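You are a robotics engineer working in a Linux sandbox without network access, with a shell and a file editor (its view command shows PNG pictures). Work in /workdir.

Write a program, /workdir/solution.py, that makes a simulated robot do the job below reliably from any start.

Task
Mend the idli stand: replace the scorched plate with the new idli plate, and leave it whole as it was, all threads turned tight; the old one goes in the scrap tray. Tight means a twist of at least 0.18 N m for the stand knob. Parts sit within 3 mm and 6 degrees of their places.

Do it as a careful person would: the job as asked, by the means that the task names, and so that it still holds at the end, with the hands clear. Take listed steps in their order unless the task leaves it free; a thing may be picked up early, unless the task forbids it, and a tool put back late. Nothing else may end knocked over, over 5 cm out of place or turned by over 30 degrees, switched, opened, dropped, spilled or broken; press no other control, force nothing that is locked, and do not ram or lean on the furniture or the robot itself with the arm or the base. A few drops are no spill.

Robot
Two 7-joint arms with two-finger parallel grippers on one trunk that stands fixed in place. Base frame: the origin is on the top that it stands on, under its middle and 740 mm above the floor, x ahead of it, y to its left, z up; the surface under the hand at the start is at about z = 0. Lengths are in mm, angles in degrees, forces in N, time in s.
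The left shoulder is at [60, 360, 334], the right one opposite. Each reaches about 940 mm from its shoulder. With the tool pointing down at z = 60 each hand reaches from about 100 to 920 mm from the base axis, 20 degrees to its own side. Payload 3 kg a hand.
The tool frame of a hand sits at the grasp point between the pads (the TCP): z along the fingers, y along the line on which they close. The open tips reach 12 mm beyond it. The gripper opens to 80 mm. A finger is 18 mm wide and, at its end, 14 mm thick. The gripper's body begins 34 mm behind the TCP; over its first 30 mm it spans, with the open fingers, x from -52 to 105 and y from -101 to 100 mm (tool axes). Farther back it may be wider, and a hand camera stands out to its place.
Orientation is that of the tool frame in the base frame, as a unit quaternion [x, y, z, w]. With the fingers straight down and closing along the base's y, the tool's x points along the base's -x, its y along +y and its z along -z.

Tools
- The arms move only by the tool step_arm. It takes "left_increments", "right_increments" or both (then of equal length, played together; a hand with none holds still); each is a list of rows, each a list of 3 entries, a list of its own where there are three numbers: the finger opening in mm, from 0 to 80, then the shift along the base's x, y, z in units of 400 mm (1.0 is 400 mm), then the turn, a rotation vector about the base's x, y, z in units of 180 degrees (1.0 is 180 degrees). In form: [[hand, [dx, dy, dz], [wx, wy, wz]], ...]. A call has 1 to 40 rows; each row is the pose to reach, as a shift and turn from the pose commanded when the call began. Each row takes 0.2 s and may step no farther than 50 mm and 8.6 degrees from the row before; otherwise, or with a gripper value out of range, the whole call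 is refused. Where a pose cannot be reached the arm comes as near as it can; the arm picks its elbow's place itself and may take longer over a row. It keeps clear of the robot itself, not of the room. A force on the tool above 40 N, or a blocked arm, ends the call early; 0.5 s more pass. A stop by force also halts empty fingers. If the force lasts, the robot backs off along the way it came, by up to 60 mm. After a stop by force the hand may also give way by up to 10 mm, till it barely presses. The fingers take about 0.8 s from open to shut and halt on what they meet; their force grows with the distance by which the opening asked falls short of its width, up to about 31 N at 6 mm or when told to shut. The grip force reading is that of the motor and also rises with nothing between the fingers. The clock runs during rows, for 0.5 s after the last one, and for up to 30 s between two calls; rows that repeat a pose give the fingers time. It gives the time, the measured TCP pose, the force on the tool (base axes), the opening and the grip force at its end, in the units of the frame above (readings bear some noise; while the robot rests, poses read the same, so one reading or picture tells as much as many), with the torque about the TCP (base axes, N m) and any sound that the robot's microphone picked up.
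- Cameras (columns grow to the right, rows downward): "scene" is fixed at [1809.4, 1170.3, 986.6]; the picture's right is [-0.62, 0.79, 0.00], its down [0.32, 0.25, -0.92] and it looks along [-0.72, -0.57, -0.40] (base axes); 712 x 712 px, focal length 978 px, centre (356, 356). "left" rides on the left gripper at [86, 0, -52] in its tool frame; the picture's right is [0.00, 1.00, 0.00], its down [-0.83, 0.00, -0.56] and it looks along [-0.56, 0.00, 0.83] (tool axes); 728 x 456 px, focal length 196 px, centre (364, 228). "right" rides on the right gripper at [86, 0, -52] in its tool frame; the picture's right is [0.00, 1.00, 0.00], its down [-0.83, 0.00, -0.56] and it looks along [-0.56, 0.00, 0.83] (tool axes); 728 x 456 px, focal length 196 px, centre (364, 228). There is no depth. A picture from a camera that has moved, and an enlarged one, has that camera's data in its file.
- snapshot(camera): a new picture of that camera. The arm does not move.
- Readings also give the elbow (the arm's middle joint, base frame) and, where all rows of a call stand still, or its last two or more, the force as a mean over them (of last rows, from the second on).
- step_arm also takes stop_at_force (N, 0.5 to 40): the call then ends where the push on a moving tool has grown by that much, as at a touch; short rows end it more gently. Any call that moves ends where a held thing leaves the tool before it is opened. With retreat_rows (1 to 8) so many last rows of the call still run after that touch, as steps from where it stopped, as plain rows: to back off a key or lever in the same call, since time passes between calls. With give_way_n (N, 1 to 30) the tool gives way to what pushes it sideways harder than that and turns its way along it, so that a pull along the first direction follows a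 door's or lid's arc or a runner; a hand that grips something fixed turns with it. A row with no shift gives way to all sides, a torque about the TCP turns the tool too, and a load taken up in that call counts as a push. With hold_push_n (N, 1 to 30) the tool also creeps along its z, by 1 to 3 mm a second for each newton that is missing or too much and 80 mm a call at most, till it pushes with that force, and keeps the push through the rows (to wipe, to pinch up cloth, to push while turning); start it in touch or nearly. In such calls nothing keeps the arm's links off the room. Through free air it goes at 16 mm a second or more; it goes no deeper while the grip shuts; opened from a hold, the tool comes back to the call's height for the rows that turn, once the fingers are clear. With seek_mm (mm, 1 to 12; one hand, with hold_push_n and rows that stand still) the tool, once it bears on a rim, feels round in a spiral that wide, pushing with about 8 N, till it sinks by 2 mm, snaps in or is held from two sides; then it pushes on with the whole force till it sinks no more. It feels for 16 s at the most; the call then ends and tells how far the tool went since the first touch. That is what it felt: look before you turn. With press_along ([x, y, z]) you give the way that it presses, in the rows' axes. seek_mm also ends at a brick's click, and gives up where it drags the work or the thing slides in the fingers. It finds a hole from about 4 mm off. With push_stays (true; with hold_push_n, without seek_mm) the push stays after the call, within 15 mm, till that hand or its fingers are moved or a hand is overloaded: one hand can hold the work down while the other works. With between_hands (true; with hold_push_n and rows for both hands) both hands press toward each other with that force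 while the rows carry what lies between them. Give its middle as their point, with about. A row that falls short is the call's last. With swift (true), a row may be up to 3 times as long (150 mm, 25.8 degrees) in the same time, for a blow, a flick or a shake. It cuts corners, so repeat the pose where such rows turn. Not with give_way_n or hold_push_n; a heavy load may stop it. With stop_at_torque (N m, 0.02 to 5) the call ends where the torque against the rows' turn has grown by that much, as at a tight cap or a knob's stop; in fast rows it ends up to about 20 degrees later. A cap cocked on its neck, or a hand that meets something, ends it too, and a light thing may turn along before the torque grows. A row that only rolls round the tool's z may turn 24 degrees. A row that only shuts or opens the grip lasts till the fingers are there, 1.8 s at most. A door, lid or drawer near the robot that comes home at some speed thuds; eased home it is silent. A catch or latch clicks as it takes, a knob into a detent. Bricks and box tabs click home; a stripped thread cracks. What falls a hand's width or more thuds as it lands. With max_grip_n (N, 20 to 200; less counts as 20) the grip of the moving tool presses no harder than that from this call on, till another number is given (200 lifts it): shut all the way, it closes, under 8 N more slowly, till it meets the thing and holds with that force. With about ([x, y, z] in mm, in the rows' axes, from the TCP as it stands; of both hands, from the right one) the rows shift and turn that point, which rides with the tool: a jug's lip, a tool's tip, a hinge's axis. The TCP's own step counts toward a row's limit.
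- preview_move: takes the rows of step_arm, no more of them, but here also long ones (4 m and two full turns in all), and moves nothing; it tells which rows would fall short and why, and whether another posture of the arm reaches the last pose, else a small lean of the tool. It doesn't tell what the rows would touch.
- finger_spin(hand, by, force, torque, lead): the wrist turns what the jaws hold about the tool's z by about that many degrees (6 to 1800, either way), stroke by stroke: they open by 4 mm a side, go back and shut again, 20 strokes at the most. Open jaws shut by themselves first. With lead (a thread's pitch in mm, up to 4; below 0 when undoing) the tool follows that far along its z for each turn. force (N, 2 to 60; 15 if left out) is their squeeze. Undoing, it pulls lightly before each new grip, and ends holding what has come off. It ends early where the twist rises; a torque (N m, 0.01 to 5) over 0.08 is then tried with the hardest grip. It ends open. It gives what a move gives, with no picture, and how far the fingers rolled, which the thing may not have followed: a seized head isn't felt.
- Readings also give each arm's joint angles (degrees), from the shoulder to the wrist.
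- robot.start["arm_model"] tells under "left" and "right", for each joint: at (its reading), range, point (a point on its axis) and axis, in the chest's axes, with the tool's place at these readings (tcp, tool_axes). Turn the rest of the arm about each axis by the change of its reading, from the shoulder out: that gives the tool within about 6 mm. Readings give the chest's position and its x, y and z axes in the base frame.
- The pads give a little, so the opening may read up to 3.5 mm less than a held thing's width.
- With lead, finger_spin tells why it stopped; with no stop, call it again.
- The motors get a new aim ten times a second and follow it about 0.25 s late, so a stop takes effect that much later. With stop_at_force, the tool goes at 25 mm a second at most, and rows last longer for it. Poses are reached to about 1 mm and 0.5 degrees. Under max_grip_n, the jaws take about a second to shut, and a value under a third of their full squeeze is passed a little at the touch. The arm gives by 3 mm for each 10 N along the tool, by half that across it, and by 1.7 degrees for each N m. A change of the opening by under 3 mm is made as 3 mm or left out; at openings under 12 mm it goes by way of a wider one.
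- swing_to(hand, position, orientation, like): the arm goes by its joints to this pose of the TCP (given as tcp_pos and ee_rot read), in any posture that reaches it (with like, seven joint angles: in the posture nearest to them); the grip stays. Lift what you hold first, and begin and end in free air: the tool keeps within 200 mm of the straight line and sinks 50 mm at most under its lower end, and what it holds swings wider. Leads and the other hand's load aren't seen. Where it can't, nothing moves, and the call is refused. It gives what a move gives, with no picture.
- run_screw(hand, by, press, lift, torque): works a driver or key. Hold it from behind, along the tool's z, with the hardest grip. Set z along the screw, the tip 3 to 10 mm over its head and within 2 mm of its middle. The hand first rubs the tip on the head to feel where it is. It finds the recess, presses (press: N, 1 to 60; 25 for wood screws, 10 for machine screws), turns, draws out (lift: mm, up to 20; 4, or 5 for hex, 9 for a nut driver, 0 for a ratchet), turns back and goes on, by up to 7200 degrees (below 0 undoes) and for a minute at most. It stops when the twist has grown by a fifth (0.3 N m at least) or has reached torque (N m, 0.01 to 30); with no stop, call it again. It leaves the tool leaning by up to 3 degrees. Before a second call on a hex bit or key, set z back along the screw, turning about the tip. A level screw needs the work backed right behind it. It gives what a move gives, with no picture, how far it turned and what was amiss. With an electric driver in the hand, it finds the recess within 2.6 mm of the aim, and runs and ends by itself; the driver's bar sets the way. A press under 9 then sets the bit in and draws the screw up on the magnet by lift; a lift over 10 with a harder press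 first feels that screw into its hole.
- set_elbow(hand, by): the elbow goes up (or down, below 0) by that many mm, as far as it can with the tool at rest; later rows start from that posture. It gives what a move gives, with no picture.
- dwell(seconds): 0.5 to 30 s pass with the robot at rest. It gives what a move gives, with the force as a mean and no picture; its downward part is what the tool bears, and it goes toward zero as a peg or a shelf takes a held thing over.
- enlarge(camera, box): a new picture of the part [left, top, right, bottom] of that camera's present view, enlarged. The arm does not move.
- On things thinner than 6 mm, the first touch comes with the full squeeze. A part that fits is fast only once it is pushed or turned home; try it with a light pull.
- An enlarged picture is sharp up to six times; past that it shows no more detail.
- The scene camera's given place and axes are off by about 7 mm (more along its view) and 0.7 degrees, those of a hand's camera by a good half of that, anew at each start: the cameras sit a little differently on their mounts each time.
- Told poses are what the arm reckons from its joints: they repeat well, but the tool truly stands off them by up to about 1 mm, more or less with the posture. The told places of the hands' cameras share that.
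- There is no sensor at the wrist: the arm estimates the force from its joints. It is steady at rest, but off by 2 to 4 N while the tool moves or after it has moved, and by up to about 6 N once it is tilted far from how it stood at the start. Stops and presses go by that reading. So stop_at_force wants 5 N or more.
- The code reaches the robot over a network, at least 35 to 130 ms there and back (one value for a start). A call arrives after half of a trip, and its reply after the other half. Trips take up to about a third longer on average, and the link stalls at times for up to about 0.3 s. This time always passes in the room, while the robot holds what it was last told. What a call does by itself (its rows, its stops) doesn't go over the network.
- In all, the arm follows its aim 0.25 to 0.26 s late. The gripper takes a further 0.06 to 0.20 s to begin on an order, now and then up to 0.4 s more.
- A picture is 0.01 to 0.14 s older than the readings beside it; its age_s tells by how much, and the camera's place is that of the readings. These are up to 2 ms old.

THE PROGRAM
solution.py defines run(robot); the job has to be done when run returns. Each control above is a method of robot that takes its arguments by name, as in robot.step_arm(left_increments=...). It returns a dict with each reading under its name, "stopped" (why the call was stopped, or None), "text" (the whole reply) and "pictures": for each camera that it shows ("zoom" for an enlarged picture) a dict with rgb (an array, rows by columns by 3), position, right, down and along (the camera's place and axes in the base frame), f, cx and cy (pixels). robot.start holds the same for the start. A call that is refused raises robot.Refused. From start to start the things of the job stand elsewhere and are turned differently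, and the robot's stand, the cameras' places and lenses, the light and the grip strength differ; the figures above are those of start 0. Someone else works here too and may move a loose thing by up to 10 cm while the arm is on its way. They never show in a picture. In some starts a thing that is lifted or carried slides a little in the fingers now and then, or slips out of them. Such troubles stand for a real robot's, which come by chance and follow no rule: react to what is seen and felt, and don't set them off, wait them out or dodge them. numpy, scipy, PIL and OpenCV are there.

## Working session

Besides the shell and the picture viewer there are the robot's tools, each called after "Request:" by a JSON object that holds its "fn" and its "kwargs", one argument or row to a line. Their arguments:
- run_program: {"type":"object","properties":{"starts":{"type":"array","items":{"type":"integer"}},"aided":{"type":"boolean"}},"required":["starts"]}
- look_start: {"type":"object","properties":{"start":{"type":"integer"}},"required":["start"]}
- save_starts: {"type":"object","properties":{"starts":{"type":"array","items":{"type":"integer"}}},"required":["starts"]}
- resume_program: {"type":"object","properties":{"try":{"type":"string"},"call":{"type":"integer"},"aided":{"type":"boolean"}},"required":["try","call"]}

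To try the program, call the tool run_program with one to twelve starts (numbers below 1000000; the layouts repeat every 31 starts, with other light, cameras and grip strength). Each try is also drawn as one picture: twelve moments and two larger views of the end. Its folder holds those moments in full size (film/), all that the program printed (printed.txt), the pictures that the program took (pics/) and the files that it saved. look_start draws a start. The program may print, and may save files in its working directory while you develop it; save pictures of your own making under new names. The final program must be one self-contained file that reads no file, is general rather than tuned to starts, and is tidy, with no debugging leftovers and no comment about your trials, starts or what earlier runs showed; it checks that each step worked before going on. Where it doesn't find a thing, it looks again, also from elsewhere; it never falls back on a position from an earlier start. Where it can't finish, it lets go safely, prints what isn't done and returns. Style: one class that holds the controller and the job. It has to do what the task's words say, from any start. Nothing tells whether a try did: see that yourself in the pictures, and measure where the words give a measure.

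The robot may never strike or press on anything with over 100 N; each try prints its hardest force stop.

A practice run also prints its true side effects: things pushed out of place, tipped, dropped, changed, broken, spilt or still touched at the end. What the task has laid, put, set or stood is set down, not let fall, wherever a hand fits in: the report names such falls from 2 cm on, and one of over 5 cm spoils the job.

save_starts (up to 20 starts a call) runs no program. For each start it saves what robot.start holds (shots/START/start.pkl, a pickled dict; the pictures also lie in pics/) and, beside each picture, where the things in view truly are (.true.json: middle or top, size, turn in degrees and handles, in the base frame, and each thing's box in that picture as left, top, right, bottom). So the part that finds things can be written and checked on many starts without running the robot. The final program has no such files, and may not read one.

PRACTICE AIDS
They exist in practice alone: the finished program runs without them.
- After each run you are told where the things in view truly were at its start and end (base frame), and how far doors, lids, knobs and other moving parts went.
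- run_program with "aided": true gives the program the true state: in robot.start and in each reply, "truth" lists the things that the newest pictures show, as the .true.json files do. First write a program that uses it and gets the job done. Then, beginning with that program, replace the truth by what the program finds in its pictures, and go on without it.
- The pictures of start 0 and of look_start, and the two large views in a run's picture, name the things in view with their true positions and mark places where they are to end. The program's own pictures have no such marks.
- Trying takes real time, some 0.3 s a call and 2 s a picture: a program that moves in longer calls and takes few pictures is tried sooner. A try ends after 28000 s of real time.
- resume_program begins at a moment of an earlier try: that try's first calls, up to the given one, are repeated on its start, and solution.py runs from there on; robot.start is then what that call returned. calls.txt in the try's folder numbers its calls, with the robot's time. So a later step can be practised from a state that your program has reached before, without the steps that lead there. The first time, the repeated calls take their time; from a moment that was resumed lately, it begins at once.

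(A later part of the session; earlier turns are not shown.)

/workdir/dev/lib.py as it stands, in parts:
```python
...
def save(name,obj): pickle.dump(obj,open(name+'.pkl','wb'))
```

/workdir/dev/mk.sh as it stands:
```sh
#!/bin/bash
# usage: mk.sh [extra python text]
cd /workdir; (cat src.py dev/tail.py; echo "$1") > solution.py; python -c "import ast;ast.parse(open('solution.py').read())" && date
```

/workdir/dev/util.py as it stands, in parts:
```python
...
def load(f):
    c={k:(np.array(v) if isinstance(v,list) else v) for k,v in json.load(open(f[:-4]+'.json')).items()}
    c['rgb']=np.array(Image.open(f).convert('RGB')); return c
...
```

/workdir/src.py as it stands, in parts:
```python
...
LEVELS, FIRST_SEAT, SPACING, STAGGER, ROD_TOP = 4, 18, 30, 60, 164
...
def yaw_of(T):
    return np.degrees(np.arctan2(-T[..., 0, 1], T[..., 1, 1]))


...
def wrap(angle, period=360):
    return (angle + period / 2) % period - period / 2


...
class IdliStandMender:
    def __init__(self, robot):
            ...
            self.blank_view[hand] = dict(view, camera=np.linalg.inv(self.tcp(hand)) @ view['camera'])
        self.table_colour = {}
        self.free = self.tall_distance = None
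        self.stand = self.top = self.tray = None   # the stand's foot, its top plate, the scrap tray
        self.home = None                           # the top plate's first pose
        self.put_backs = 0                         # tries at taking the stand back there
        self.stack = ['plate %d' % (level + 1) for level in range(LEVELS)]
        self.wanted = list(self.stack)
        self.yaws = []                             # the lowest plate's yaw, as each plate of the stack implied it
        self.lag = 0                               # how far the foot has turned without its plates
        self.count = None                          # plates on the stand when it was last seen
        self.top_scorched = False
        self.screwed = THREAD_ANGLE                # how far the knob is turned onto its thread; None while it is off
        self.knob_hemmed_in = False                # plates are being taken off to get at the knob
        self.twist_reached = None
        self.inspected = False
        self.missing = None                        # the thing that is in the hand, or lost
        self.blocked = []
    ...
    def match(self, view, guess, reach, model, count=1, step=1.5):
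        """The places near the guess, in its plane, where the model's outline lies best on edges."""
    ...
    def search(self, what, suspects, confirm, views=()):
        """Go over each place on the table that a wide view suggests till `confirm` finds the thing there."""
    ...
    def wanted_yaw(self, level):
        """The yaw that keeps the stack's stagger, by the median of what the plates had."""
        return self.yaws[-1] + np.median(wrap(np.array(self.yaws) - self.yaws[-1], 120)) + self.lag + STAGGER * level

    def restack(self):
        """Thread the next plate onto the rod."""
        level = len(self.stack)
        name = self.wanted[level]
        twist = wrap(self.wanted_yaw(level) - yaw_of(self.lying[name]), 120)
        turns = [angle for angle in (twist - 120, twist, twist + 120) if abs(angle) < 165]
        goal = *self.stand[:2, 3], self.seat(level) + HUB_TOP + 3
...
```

```bash
cd /workdir && cat > dev/yw2.py <<'E'
import glob,re,pickle,sys,os
import numpy as np
sys.path.insert(0,'/workdir')
w=lambda a:(a+60)%120-60
out={}
for f in sorted(glob.glob('/workdir/runs/*/log.txt')):
    d=os.path.dirname(f); run=int(os.path.basename(d)[:3]); st=int(d.split('start')[-1])
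    if run<45: continue
    L=open(f).read().splitlines()
    i=next((k for k,l in enumerate(L) if re.match(r'\s*\d+\s+\S+ > restack',l)),None)
    if i is None: continue
    n=int(L[i].split()[0]); p=d+'/state_%03d.pkl'%n
    T=[l for l in L[:i] if 'TRUTH' in l and 'foot' in l]
    if not T or not os.path.exists(p): continue
    try: S=pickle.load(open(p,'rb'))
    except Exception as e: continue
    foot=float(re.search(r'foot \[.*?\] y(\S+)',T[-1])[1])
    y=[round(float(w(a-foot)),1) for a in S.get('yaws',[])][::-1]
    out.setdefault(st%31,[]).append((run,y,S.get('lag')))
for k in sorted(out):
    print(k,'; '.join('%d %s lag%s'%r for r in out[k][-4:]))
E
python dev/yw2.py
```

```text
0 46 [30.3, 30.4, 30.3, 30.4] lagNone; 55 [29.6, 29.6, 29.5, 29.4, 29.5] lag0; 78 [30.6, 30.6, 30.5, 30.6] lag0; 80 [31.2, 31.2, 31.2, 31.2] lag0
1 46 [43.9, 36.2, 37.3, 37.5] lagNone
2 45 [24.8, 25.4, 25.5, 25.5] lagNone; 46 [26.4, 26.9, 26.8, 27.1] lagNone
3 55 [28.9, 28.9, 28.8, 29.0, 29.0] lag0; 59 [28.9, 28.9, 28.8, 29.0, 29.0] lag0; 78 [30.9, 31.0, 31.0, 31.1] lag0; 80 [30.8, 30.8, 30.9, 30.9] lag0
4 60 [30.4, 30.3, 30.4, 30.4] lag0
5 45 [30.0, 30.0, 30.0, 30.1] lagNone; 78 [30.8, 30.8, 30.9, 31.0] lag0
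6 60 [29.8, 29.8, 29.8, 29.8] lag0
7 45 [24.9, 25.3, 25.3, 25.3] lagNone; 46 [23.8, 24.0, 24.0, 24.0] lagNone; 55 [14.6, 14.6, 15.1, 15.1, 15.1] lag5
8 45 [42.6, 35.7, 36.4, 37.1] lagNone; 78 [41.9, 35.3, 35.8, 36.3] lag0
10 45 [30.5, 30.4, 30.5, 30.6] lagNone; 78 [30.4, 30.3, 30.4, 30.5] lag0; 80 [30.6, 30.5, 30.6, 30.7] lag0
11 45 [30.5, 30.5, 30.6, 30.6] lagNone
12 78 [30.6, 30.6, 30.7, 30.6] lag0; 80 [29.8, 29.8, 29.9, 30.0] lag0
13 46 [-56.9, 53.0, -55.3, -55.3] lagNone; 54 [-48.0, -48.0, -57.8, -46.5, -46.5, -46.3, -46.3] lag0; 55 [-57.5, -57.5, 51.9, -56.5, -55.7] lag0; 62 [-57.4, 52.8, -55.7, -55.6] lag0
14 78 [29.4, 29.4, 29.5, 29.5] lag0
15 46 [27.8, 32.2, 32.2, 32.3] lagNone; 46 [27.4, 31.8, 31.9, 31.8] lagNone
16 78 [30.1, 30.2, 30.0, 30.2] lag0
17 45 [29.1, 8.7, 23.9, 24.1] lagNone; 46 [28.5, 8.5, 23.7, 24.0] lagNone; 46 [27.7, 7.1, 22.2, 22.3] lagNone
18 45 [29.8, 29.7, 29.9, 29.8] lagNone; 78 [30.3, 30.3, 30.4, 30.4] lag0; 80 [29.9, 29.9, 30.0, 30.0] lag0
19 62 [30.2, 30.1, 30.2, 30.2] lag0
20 46 [30.4, 30.4, 30.5, 30.7] lagNone
21 45 [14.2, 22.0, 22.8, 22.6] lagNone
22 45 [30.1, 30.1, 30.1, 30.3] lagNone; 74 [29.7, 29.7, 29.7, 29.8] lag0
23 78 [30.2, 30.2, 30.2, 30.3] lag0; 80 [30.5, 30.5, 30.5, 30.6] lag0
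24 78 [30.2, 30.2, 30.4, 30.6] lag0
27 74 [30.3, 30.3, 30.2, 30.4] lag0; 78 [30.4, 30.4, 30.4, 30.5] lag0
28 46 [26.8, 26.4, 26.2, 26.2] lagNone
30 46 [30.7, 30.6, 30.7, 30.6] lagNone
```

```bash
cd /workdir && python - <<'E'
import glob,re
from PIL import Image
fs=sorted(glob.glob('runs/081_start362/pics/*_zoom.png'))
sel=[f for f in fs if 350<int(f.split('/')[-1][:3])<450]
W=Image.new('RGB',(4*364,((len(sel)+3)//4)*228))
for i,f in enumerate(sel): W.paste(Image.open(f).resize((364,228)),(i%4*364,i//4*228))
W.save('dev/v_foot.png'); print([f.split('/')[-1][:3] for f in sel])
E
```

```text
['352', '355', '362', '373', '387', '390', '397', '404', '408', '411', '423', '426', '435', '442', '449']
```

View /workdir/dev/v_foot.png

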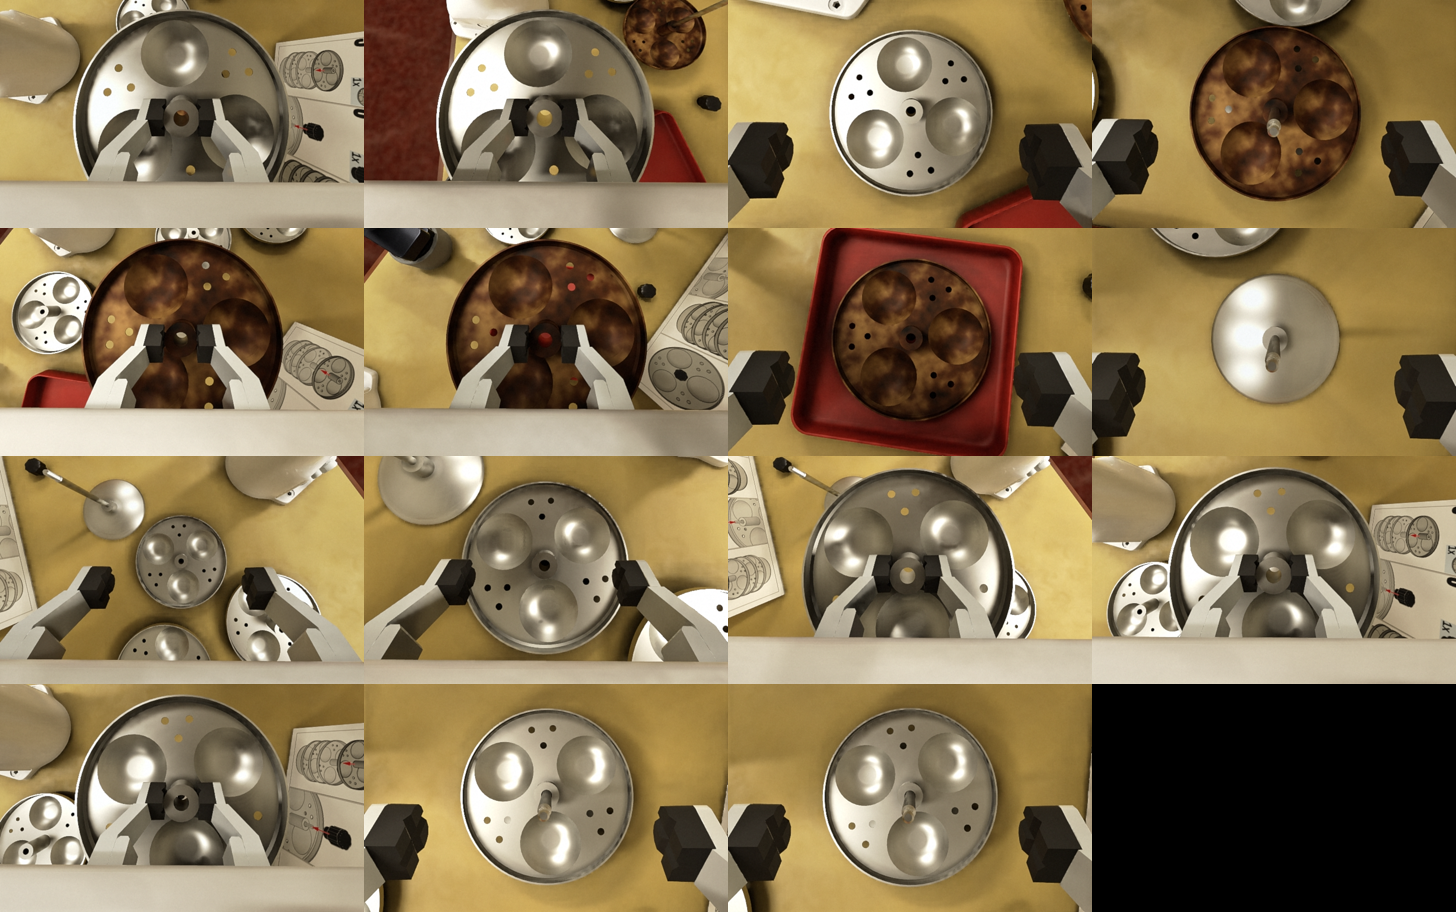

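```bash
cd /workdir && cp src.py dev/final_v19.py && cat > dev/p65.py <<'E'
s=open('src.py').read()
def rep(a,b):
    global s
    assert s.count(a)==1,(s.count(a),a); s=s.replace(a,b)
rep('''        """The yaw that keeps the stack's stagger, by the median of what the plates had."""
        return self.yaws[-1] + np.median(wrap(np.array(self.yaws) - self.yaws[-1], 120)) + self.lag + STAGGER * level
''','''        """The yaw that keeps the stack's stagger, by the median of what the plates had.

        A plate that has been knocked out of step drags the others part of the way; a little of that is taken back.
        """
        offsets = wrap(np.array(self.yaws) - self.yaws[-1], 120)
        middle = np.median(offsets)
        dragged = np.clip(0.7 * max(offsets - middle, key=abs), -5, 5)
        return self.yaws[-1] + middle - dragged + self.lag + STAGGER * level
''')
rep('''                    self.yaws = []
                self.count''','''                    self.yaws = [yaw_of(top) - STAGGER * (count - 1)]
                self.count''')
open('src.py','w').write(s)
E
python dev/p65.py && awk 'length>128' src.py | wc -l && cp src.py solution.py && python -c "import solution"
```

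```text
0
```

Request:
{"fn": "run_program", "kwargs": {
  "starts": [372,373,374,379,380,385,387,389,392,393,400,402],
  "aided": false
}}

```text
start 372: the program ran to its end; ended at 1175 s after 808 calls; force stops 0; side effects: none; picture: runs/082_start372/film.png
truly, at the start (base frame, mm): idli stand foot middle [372.0, -166.0, 82.0], turned 34.0 degrees; idli plate middle [221.0, -155.0, 21.0], turned 91.0 degrees; idli plate middle [372.0, -165.0, 69.0], turned 94.0 degrees; idli plate middle [371.0, -165.0, 99.0], turned 34.0 degrees; idli plate middle [371.0, -165.0, 129.0], turned 94.0 degrees; stand knob middle [372.0, -166.0, 163.0], turned 34.0 degrees; scorched plate middle [372.0, -166.0, 39.0], turned 34.0 degrees; scrap top [196.0, 125.0, 4.0], turned 11.0 degrees
truly, at the end (base frame, mm): idli stand foot middle [372.0, -166.0, 82.0], turned 35.0 degrees; idli plate middle [372.0, -165.0, 39.0], turned -85.0 degrees; idli plate middle [372.0, -165.0, 69.0], turned 95.0 degrees; idli plate middle [372.0, -165.0, 99.0], turned 35.0 degrees; idli plate middle [372.0, -165.0, 129.0], turned 94.0 degrees; stand knob middle [372.0, -166.0, 163.0], turned 73.0 degrees; scorched plate middle [195.0, 125.0, 25.0], turned 45.0 degrees; scrap top [196.0, 125.0, 4.0], turned 11.0 degrees
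restack: the new plate is not where it was
Done: the stand is mended, its knob tightened with about 0.46 N m.

start 373: the program ran to its end; ended at 1128 s after 755 calls; force stops 0; side effects: none; picture: runs/082_start373/film.png
truly, at the start (base frame, mm): idli stand foot middle [258.0, 187.0, 82.0], turned -145.0 degrees; idli plate middle [358.0, 203.0, 21.0], turned -153.0 degrees; idli plate middle [259.0, 187.0, 69.0], turned -75.0 degrees; idli plate middle [259.0, 187.0, 99.0], turned -134.0 degrees; idli plate middle [259.0, 187.0, 129.0], turned -73.0 degrees; stand knob middle [258.0, 187.0, 163.0], turned -125.0 degrees; scorched plate middle [258.0, 187.0, 39.0], turned -127.0 degrees; idli stand leaflet middle [651.0, 0.0, 133.0], turned -99.0 degrees
truly, at the end (base frame, mm): idli stand foot middle [260.0, 188.0, 82.0], turned -133.0 degrees; idli plate middle [260.0, 188.0, 39.0], turned -133.0 degrees; idli plate middle [260.0, 188.0, 69.0], turned -73.0 degrees; idli plate middle [260.0, 187.0, 99.0], turned -134.0 degrees; idli plate middle [260.0, 187.0, 129.0], turned -74.0 degrees; stand knob middle [260.0, 188.0, 163.0], turned -80.0 degrees; scorched plate middle [239.0, -124.0, 25.0], turned -118.0 degrees; scrap top [237.0, -123.0, 4.0], turned -54.0 degrees
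Done: the stand is mended, its knob tightened with about 0.34 N m.

start 374: the program ran to its end; ended at 1145 s after 758 calls; force stops 0; side effects: none; picture: runs/082_start374/film.png
truly, at the start (base frame, mm): idli stand foot middle [322.0, -223.0, 82.0], turned 70.0 degrees; idli plate middle [260.0, -318.0, 24.0], turned 115.0 degrees; idli plate middle [321.0, -223.0, 69.0], turned 130.0 degrees; idli plate middle [322.0, -223.0, 99.0], turned 70.0 degrees; idli plate middle [322.0, -222.0, 129.0], turned 130.0 degrees; stand knob middle [322.0, -223.0, 163.0], turned 70.0 degrees; scorched plate middle [321.0, -223.0, 39.0], turned 69.0 degrees; scrap top [188.0, 70.0, 4.0], turned 88.0 degrees
truly, at the end (base frame, mm): idli stand foot middle [322.0, -222.0, 82.0], turned 68.0 degrees; idli plate middle [322.0, -222.0, 39.0], turned 70.0 degrees; idli plate middle [322.0, -222.0, 69.0], turned 130.0 degrees; idli plate middle [322.0, -223.0, 99.0], turned 70.0 degrees; idli plate middle [322.0, -222.0, 129.0], turned 130.0 degrees; stand knob middle [322.0, -222.0, 163.0], turned 111.0 degrees; scorched plate middle [188.0, 72.0, 25.0], turned 60.0 degrees; scrap top [188.0, 70.0, 4.0], turned 88.0 degrees
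Done: the stand is mended, its knob tightened with about 0.36 N m.

start 379: the program ran to its end; ended at 1127 s after 764 calls; force stops 0; side effects: none; picture: runs/082_start379/film.png
truly, at the start (base frame, mm): idli stand foot middle [214.0, 120.0, 82.0], turned -112.0 degrees; idli plate middle [257.0, 241.0, 23.0], turned -68.0 degrees; idli plate middle [215.0, 120.0, 69.0], turned -52.0 degrees; idli plate middle [215.0, 120.0, 99.0], turned -112.0 degrees; idli plate middle [215.0, 120.0, 129.0], turned -52.0 degrees; stand knob middle [214.0, 120.0, 163.0], turned -112.0 degrees; scorched plate middle [215.0, 120.0, 39.0], turned -113.0 degrees; scrap top [242.0, -149.0, 4.0], turned -100.0 degrees; idli stand leaflet middle [619.0, -65.0, 133.0], turned -85.0 degrees
truly, at the end (base frame, mm): idli stand foot middle [215.0, 121.0, 82.0], turned -110.0 degrees; idli plate middle [216.0, 120.0, 39.0], turned -110.0 degrees; idli plate middle [216.0, 120.0, 69.0], turned -51.0 degrees; idli plate middle [216.0, 120.0, 99.0], turned -111.0 degrees; idli plate middle [216.0, 120.0, 129.0], turned -52.0 degrees; stand knob middle [215.0, 121.0, 163.0], turned -68.0 degrees; scorched plate middle [243.0, -149.0, 25.0], turned -116.0 degrees; scrap top [242.0, -149.0, 4.0], turned -100.0 degrees
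Done: the stand is mended, its knob tightened with about 0.39 N m.

start 380: the program ran to its end; ended at 1218 s after 807 calls; force stops 0; side effects: none; picture: runs/082_start380/film.png
truly, at the start (base frame, mm): idli stand foot middle [359.0, 176.0, 82.0], turned 21.0 degrees; idli plate middle [242.0, 323.0, 21.0], turned -115.0 degrees; idli plate middle [360.0, 177.0, 69.0], turned 86.0 degrees; idli plate middle [360.0, 177.0, 99.0], turned 27.0 degrees; idli plate middle [359.0, 177.0, 129.0], turned 87.0 degrees; stand knob middle [359.0, 176.0, 163.0], turned 14.0 degrees; scorched plate middle [359.0, 177.0, 39.0], turned 33.0 degrees; scrap top [298.0, -146.0, 4.0], turned -106.0 degrees; idli stand leaflet middle [653.0, 180.0, 133.0], turned -87.0 degrees; scrap tray middle [298.0, -146.0, 14.0], turned -106.0 degrees
truly, at the end (base frame, mm): idli stand foot middle [360.0, 179.0, 82.0], turned 27.0 degrees; idli plate middle [359.0, 178.0, 39.0], turned -91.0 degrees; idli plate middle [359.0, 179.0, 69.0], turned 88.0 degrees; idli plate middle [360.0, 178.0, 99.0], turned 28.0 degrees; idli plate middle [360.0, 178.0, 129.0], turned 88.0 degrees; stand knob middle [360.0, 179.0, 163.0], turned 63.0 degrees; scorched plate middle [298.0, -146.0, 25.0], turned 30.0 degrees; scrap top [298.0, -146.0, 4.0], turned -106.0 degrees
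restack: the right hand stopped in row 8 (right hand): the held thing left the tool; the commanded pose is now the measured one
Done: the stand is mended, its knob tightened with about 0.33 N m.

start 385: the program ran to its end; ended at 1309 s after 798 calls; force stops 0; side effects: none; picture: runs/082_start385/film.png
truly, at the start (base frame, mm): idli stand foot middle [321.0, 104.0, 82.0], turned -65.0 degrees; idli plate middle [345.0, 268.0, 21.0], turned 29.0 degrees; idli plate middle [321.0, 104.0, 69.0], turned 18.0 degrees; idli plate middle [322.0, 104.0, 99.0], turned -31.0 degrees; idli plate middle [321.0, 104.0, 129.0], turned 29.0 degrees; stand knob middle [321.0, 104.0, 163.0], turned -64.0 degrees; scorched plate middle [322.0, 104.0, 39.0], turned -32.0 degrees; scrap top [301.0, -154.0, 4.0], turned -102.0 degrees; idli stand leaflet middle [659.0, 3.0, 133.0], turned -98.0 degrees; scrap tray middle [301.0, -154.0, 14.0], turned -102.0 degrees
truly, at the end (base frame, mm): idli stand foot middle [322.0, 104.0, 82.0], turned -69.0 degrees; idli plate middle [322.0, 104.0, 39.0], turned -29.0 degrees; idli plate middle [321.0, 104.0, 69.0], turned 30.0 degrees; idli plate middle [321.0, 104.0, 99.0], turned -30.0 degrees; idli plate middle [321.0, 104.0, 129.0], turned 29.0 degrees; stand knob middle [322.0, 104.0, 163.0], turned -12.0 degrees; scorched plate middle [301.0, -154.0, 25.0], turned -31.0 degrees; scrap top [301.0, -154.0, 4.0], turned -102.0 degrees
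restack: the new plate is not where it was
Done: the stand is mended, its knob tightened with about 0.36 N m.

start 387: the program ran to its end; ended at 1156 s after 754 calls; force stops 0; side effects: none; picture: runs/082_start387/film.png
truly, at the start (base frame, mm): idli stand foot middle [333.0, 160.0, 82.0], turned -129.0 degrees; idli plate middle [412.0, 223.0, 27.0], turned -88.0 degrees; idli plate middle [333.0, 159.0, 69.0], turned -69.0 degrees; idli plate middle [333.0, 160.0, 99.0], turned -129.0 degrees; idli plate middle [333.0, 160.0, 129.0], turned -69.0 degrees; stand knob middle [333.0, 160.0, 163.0], turned -129.0 degrees; scorched plate middle [333.0, 161.0, 39.0], turned -133.0 degrees; scrap top [186.0, -125.0, 4.0], turned 85.0 degrees; idli stand leaflet middle [628.0, -108.0, 133.0], turned -106.0 degrees
truly, at the end (base frame, mm): idli stand foot middle [333.0, 161.0, 82.0], turned -132.0 degrees; idli plate middle [333.0, 161.0, 39.0], turned -128.0 degrees; idli plate middle [333.0, 161.0, 69.0], turned -69.0 degrees; idli plate middle [333.0, 161.0, 99.0], turned -129.0 degrees; idli plate middle [333.0, 161.0, 129.0], turned -69.0 degrees; stand knob middle [333.0, 161.0, 163.0], turned -93.0 degrees; scorched plate middle [187.0, -125.0, 25.0], turned -123.0 degrees; scrap top [186.0, -125.0, 4.0], turned 85.0 degrees
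Done: the stand is mended, its knob tightened with about 0.42 N m.

start 389: the program ran to its end; ended at 1243 s after 782 calls; force stops 0; side effects: none; picture: runs/082_start389/film.png
truly, at the start (base frame, mm): idli stand foot middle [387.0, 274.0, 84.0], turned -87.0 degrees; idli plate middle [382.0, 403.0, 24.0], turned -110.0 degrees; idli plate middle [387.0, 275.0, 70.0], turned -48.0 degrees; idli plate middle [386.0, 274.0, 100.0], turned -93.0 degrees; idli plate middle [386.0, 273.0, 130.0], turned -32.0 degrees; stand knob middle [386.0, 272.0, 164.0], turned -84.0 degrees; scorched plate middle [387.0, 275.0, 40.0], turned -87.0 degrees; scrap top [319.0, -102.0, 4.0], turned -67.0 degrees; idli stand leaflet middle [641.0, 250.0, 133.0], turned -91.0 degrees; scrap tray middle [319.0, -102.0, 14.0], turned -67.0 degrees
truly, at the end (base frame, mm): idli stand foot middle [386.0, 274.0, 82.0], turned -82.0 degrees; idli plate middle [386.0, 273.0, 39.0], turned -92.0 degrees; idli plate middle [385.0, 274.0, 69.0], turned -32.0 degrees; idli plate middle [385.0, 274.0, 99.0], turned -92.0 degrees; idli plate middle [385.0, 274.0, 129.0], turned -32.0 degrees; stand knob middle [386.0, 274.0, 163.0], turned -49.0 degrees; scorched plate middle [320.0, -102.0, 25.0], turned -46.0 degrees; scrap top [319.0, -102.0, 4.0], turned -67.0 degrees
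Done: the stand is mended, its knob tightened with about 0.36 N m.

start 392: the program ran to its end; ended at 1203 s after 806 calls; force stops 0; side effects: none; picture: runs/082_start392/film.png
truly, at the start (base frame, mm): idli stand foot middle [320.0, 144.0, 82.0], turned -52.0 degrees; idli plate middle [226.0, 248.0, 21.0], turned -75.0 degrees; idli plate middle [321.0, 144.0, 69.0], turned 8.0 degrees; idli plate middle [320.0, 145.0, 99.0], turned -52.0 degrees; idli plate middle [321.0, 145.0, 129.0], turned 8.0 degrees; stand knob middle [320.0, 144.0, 163.0], turned -52.0 degrees; scorched plate middle [320.0, 144.0, 39.0], turned -52.0 degrees; scrap top [299.0, -125.0, 4.0], turned -81.0 degrees; idli stand leaflet middle [629.0, 197.0, 133.0], turned -86.0 degrees
truly, at the end (base frame, mm): idli stand foot middle [321.0, 145.0, 82.0], turned -50.0 degrees; idli plate middle [320.0, 145.0, 39.0], turned -50.0 degrees; idli plate middle [320.0, 145.0, 69.0], turned 9.0 degrees; idli plate middle [320.0, 145.0, 99.0], turned -51.0 degrees; idli plate middle [320.0, 145.0, 129.0], turned -111.0 degrees; stand knob middle [321.0, 145.0, 163.0], turned -10.0 degrees; scorched plate middle [301.0, -125.0, 25.0], turned -46.0 degrees; scrap top [299.0, -125.0, 4.0], turned -81.0 degrees
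restack: the plate 4 is not where it was
Done: the stand is mended, its knob tightened with about 0.34 N m.

start 393: the program ran to its end; ended at 960 s after 645 calls; force stops 0; side effects: none; picture: runs/082_start393/film.png
truly, at the start (base frame, mm): idli stand foot middle [358.0, 295.0, 82.0], turned -111.0 degrees; idli plate middle [294.0, 444.0, 21.0], turned -85.0 degrees; idli plate middle [358.0, 295.0, 69.0], turned -58.0 degrees; idli plate middle [359.0, 295.0, 99.0], turned -118.0 degrees; idli plate middle [359.0, 295.0, 129.0], turned -58.0 degrees; stand knob middle [358.0, 295.0, 163.0], turned -112.0 degrees; scorched plate middle [359.0, 294.0, 39.0], turned -126.0 degrees; scrap top [304.0, 5.0, 4.0], turned -68.0 degrees; idli stand leaflet middle [622.0, 175.0, 133.0], turned -100.0 degrees; scrap tray middle [304.0, 5.0, 14.0], turned -68.0 degrees
truly, at the end (base frame, mm): idli stand foot middle [358.0, 294.0, 82.0], turned -103.0 degrees; idli plate middle [358.0, 294.0, 39.0], turned -104.0 degrees; idli plate middle [358.0, 294.0, 69.0], turned -44.0 degrees; idli plate middle [358.0, 294.0, 99.0], turned -104.0 degrees; idli plate middle [358.0, 293.0, 129.0], turned -44.0 degrees; stand knob middle [476.0, 49.0, 13.0], turned 78.0 degrees; scorched plate middle [305.0, 5.0, 25.0], turned -117.0 degrees; scrap top [303.0, 5.0, 4.0], turned -68.0 degrees
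put knob on: the right hand stopped in row 12 (right hand): the held thing left the tool; the commanded pose is now the measured one
right knob: no arm has a clear way to the knob
right knob: no arm has a clear way to the knob
right knob: no arm has a clear way to the knob
right knob: no arm has a clear way to the knob
right knob: no arm has a clear way to the knob
right knob: no arm has a clear way to the knob
right knob: no arm has a clear way to the knob
right knob: no arm has a clear way to the knob
right knob: no arm has a clear way to the knob
right knob: no arm has a clear way to the knob
Not done: the knob has not been screwed on tight; the work has not been looked over.

start 400: the program ran to its end; ended at 1496 s after 975 calls; force stops 0; side effects: none; picture: runs/082_start400/film.png
truly, at the start (base frame, mm): idli stand foot middle [312.0, 192.0, 82.0], turned -65.0 degrees; idli plate middle [268.0, 308.0, 28.0], turned -106.0 degrees; idli plate middle [311.0, 192.0, 69.0], turned -5.0 degrees; idli plate middle [311.0, 192.0, 99.0], turned -65.0 degrees; idli plate middle [311.0, 192.0, 129.0], turned -5.0 degrees; stand knob middle [312.0, 192.0, 163.0], turned -65.0 degrees; scorched plate middle [311.0, 192.0, 39.0], turned -65.0 degrees; idli stand leaflet middle [540.0, 167.0, 133.0], turned -94.0 degrees
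truly, at the end (base frame, mm): idli stand foot middle [312.0, 193.0, 82.0], turned -67.0 degrees; idli plate middle [312.0, 193.0, 39.0], turned 175.0 degrees; idli plate middle [312.0, 193.0, 69.0], turned -5.0 degrees; idli plate middle [312.0, 193.0, 99.0], turned -65.0 degrees; idli plate middle [312.0, 193.0, 129.0], turned -5.0 degrees; stand knob middle [312.0, 193.0, 163.0], turned 5.0 degrees; scorched plate middle [312.0, -195.0, 25.0], turned -136.0 degrees; scrap top [311.0, -195.0, 4.0], turned -79.0 degrees
restack: the plate 3 is not where it was
Done: the stand is mended, its knob tightened with about 0.34 N m.

start 402: the program ran to its end; ended at 1264 s after 827 calls; force stops 0; side effects: none; picture: runs/082_start402/film.png
truly, at the start (base frame, mm): idli stand foot middle [64.0, 171.0, 82.0], turned -139.0 degrees; idli plate middle [220.0, 276.0, 21.0], turned -87.0 degrees; idli plate middle [64.0, 170.0, 69.0], turned -79.0 degrees; idli plate middle [64.0, 170.0, 99.0], turned -139.0 degrees; idli plate middle [64.0, 170.0, 129.0], turned -79.0 degrees; stand knob middle [64.0, 171.0, 163.0], turned -139.0 degrees; scorched plate middle [64.0, 171.0, 39.0], turned -139.0 degrees; idli stand leaflet middle [599.0, 10.0, 133.0], turned -96.0 degrees
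truly, at the end (base frame, mm): idli stand foot middle [64.0, 172.0, 82.0], turned -137.0 degrees; idli plate middle [64.0, 172.0, 39.0], turned -18.0 degrees; idli plate middle [64.0, 171.0, 69.0], turned -78.0 degrees; idli plate middle [65.0, 171.0, 99.0], turned -138.0 degrees; idli plate middle [64.0, 171.0, 129.0], turned -79.0 degrees; scorched plate middle [261.0, -241.0, 25.0], turned -68.0 degrees; scrap top [259.0, -240.0, 4.0], turned -80.0 degrees
restack: the new plate is not where it was
Done: the stand is mended, its knob tightened with about 0.39 N m.
```

View /workdir/runs/082_start393/film.png

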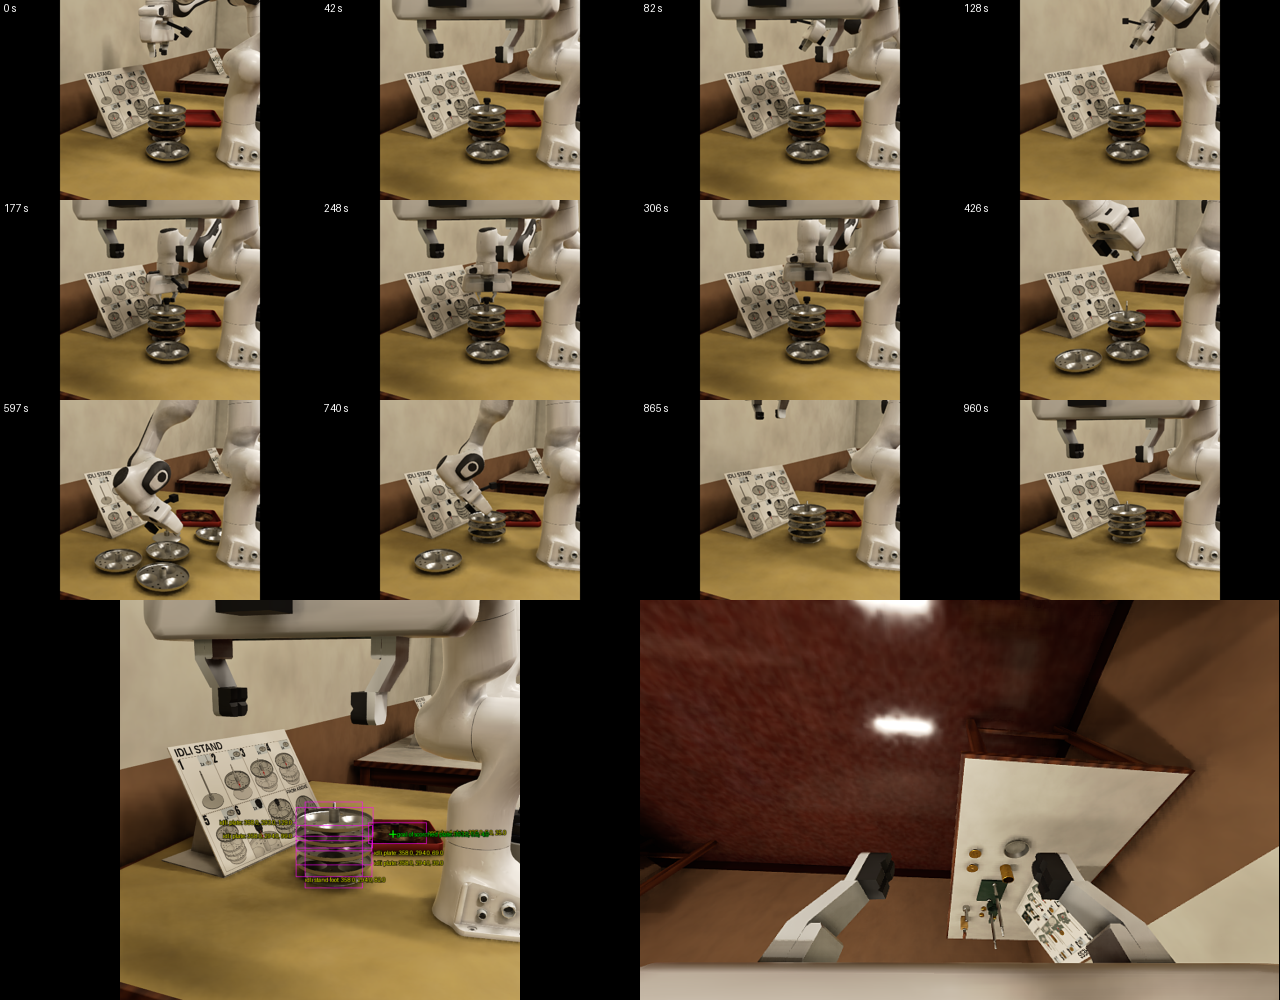

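```bash
cd /workdir && cp src.py dev/final_v20.py && dev/mk.sh
```

```text
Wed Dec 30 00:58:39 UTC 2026
```

Request:
{"fn": "run_program", "kwargs": {
  "starts": [393,389,358],
  "aided": true
}}

```text
start 393: the program ran to its end; ended at 1324 s after 953 calls; force stops 0; side effects: none; picture: runs/083_start393/film.png
truly, at the start (base frame, mm): idli stand foot middle [358.0, 295.0, 82.0], turned -111.0 degrees; idli plate middle [294.0, 444.0, 21.0], turned -85.0 degrees; idli plate middle [358.0, 295.0, 69.0], turned -58.0 degrees; idli plate middle [359.0, 295.0, 99.0], turned -118.0 degrees; idli plate middle [359.0, 295.0, 129.0], turned -58.0 degrees; stand knob middle [358.0, 295.0, 163.0], turned -112.0 degrees; scorched plate middle [359.0, 294.0, 39.0], turned -126.0 degrees; scrap top [304.0, 5.0, 4.0], turned -68.0 degrees; idli stand leaflet middle [622.0, 175.0, 133.0], turned -100.0 degrees; scrap tray middle [304.0, 5.0, 14.0], turned -68.0 degrees
truly, at the end (base frame, mm): idli stand foot middle [359.0, 294.0, 82.0], turned -113.0 degrees; idli plate middle [358.0, 294.0, 39.0], turned -116.0 degrees; idli plate middle [358.0, 294.0, 69.0], turned -57.0 degrees; idli plate middle [358.0, 294.0, 99.0], turned -117.0 degrees; idli plate middle [358.0, 294.0, 129.0], turned -58.0 degrees; stand knob middle [359.0, 294.0, 163.0], turned -74.0 degrees; scorched plate middle [305.0, 5.0, 25.0], turned -120.0 degrees; scrap top [304.0, 5.0, 4.0], turned -68.0 degrees
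restack: the plate does not slide down the rod
restack: the left hand stopped in row 9 (left hand): the held thing left the tool; the commanded pose is now the measured one
restack: the left hand stopped in row 7 (left hand): the held thing left the tool; the commanded pose is now the measured one
restack: the left hand stopped in row 7 (left hand): the held thing left the tool; the commanded pose is now the measured one
Done: the stand is mended, its knob tightened with about 0.33 N m.

start 389: the program ran to its end; ended at 1241 s after 800 calls; force stops 0; side effects: none; picture: runs/083_start389/film.png
truly, at the start (base frame, mm): idli stand foot middle [387.0, 274.0, 84.0], turned -87.0 degrees; idli plate middle [382.0, 403.0, 24.0], turned -110.0 degrees; idli plate middle [387.0, 275.0, 70.0], turned -48.0 degrees; idli plate middle [386.0, 274.0, 100.0], turned -93.0 degrees; idli plate middle [386.0, 273.0, 130.0], turned -32.0 degrees; stand knob middle [386.0, 272.0, 164.0], turned -84.0 degrees; scorched plate middle [387.0, 275.0, 40.0], turned -87.0 degrees; scrap top [319.0, -102.0, 4.0], turned -67.0 degrees; idli stand leaflet middle [641.0, 250.0, 133.0], turned -91.0 degrees; scrap tray middle [319.0, -102.0, 14.0], turned -67.0 degrees
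truly, at the end (base frame, mm): idli stand foot middle [386.0, 274.0, 82.0], turned -76.0 degrees; idli plate middle [386.0, 275.0, 39.0], turned -92.0 degrees; idli plate middle [386.0, 273.0, 69.0], turned -32.0 degrees; idli plate middle [385.0, 273.0, 99.0], turned -92.0 degrees; idli plate middle [385.0, 274.0, 129.0], turned -33.0 degrees; stand knob middle [386.0, 274.0, 163.0], turned -27.0 degrees; scorched plate middle [319.0, -103.0, 25.0], turned -54.0 degrees; scrap top [319.0, -102.0, 4.0], turned -67.0 degrees
Done: the stand is mended, its knob tightened with about 0.33 N m.

start 358: the program ran to its end; ended at 1186 s after 831 calls; force stops 0; side effects: none; picture: runs/083_start358/film.png
truly, at the start (base frame, mm): idli stand foot middle [387.0, 274.0, 84.0], turned -87.0 degrees; idli plate middle [382.0, 403.0, 24.0], turned -110.0 degrees; idli plate middle [387.0, 275.0, 70.0], turned -48.0 degrees; idli plate middle [387.0, 274.0, 100.0], turned -93.0 degrees; idli plate middle [387.0, 273.0, 130.0], turned -33.0 degrees; stand knob middle [386.0, 272.0, 164.0], turned -84.0 degrees; scorched plate middle [387.0, 275.0, 40.0], turned -87.0 degrees; scrap top [319.0, -102.0, 4.0], turned -67.0 degrees; idli stand leaflet middle [641.0, 249.0, 133.0], turned -91.0 degrees; scrap tray middle [319.0, -102.0, 14.0], turned -67.0 degrees
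truly, at the end (base frame, mm): idli stand foot middle [386.0, 274.0, 82.0], turned -89.0 degrees; idli plate middle [385.0, 273.0, 39.0], turned -91.0 degrees; idli plate middle [386.0, 273.0, 69.0], turned -31.0 degrees; idli plate middle [386.0, 273.0, 99.0], turned -95.0 degrees; idli plate middle [386.0, 274.0, 129.0], turned -32.0 degrees; stand knob middle [386.0, 274.0, 163.0], turned -43.0 degrees; scorched plate middle [320.0, -102.0, 25.0], turned -80.0 degrees; scrap top [319.0, -102.0, 4.0], turned -67.0 degrees
Done: the stand is mended, its knob tightened with about 0.34 N m.
```

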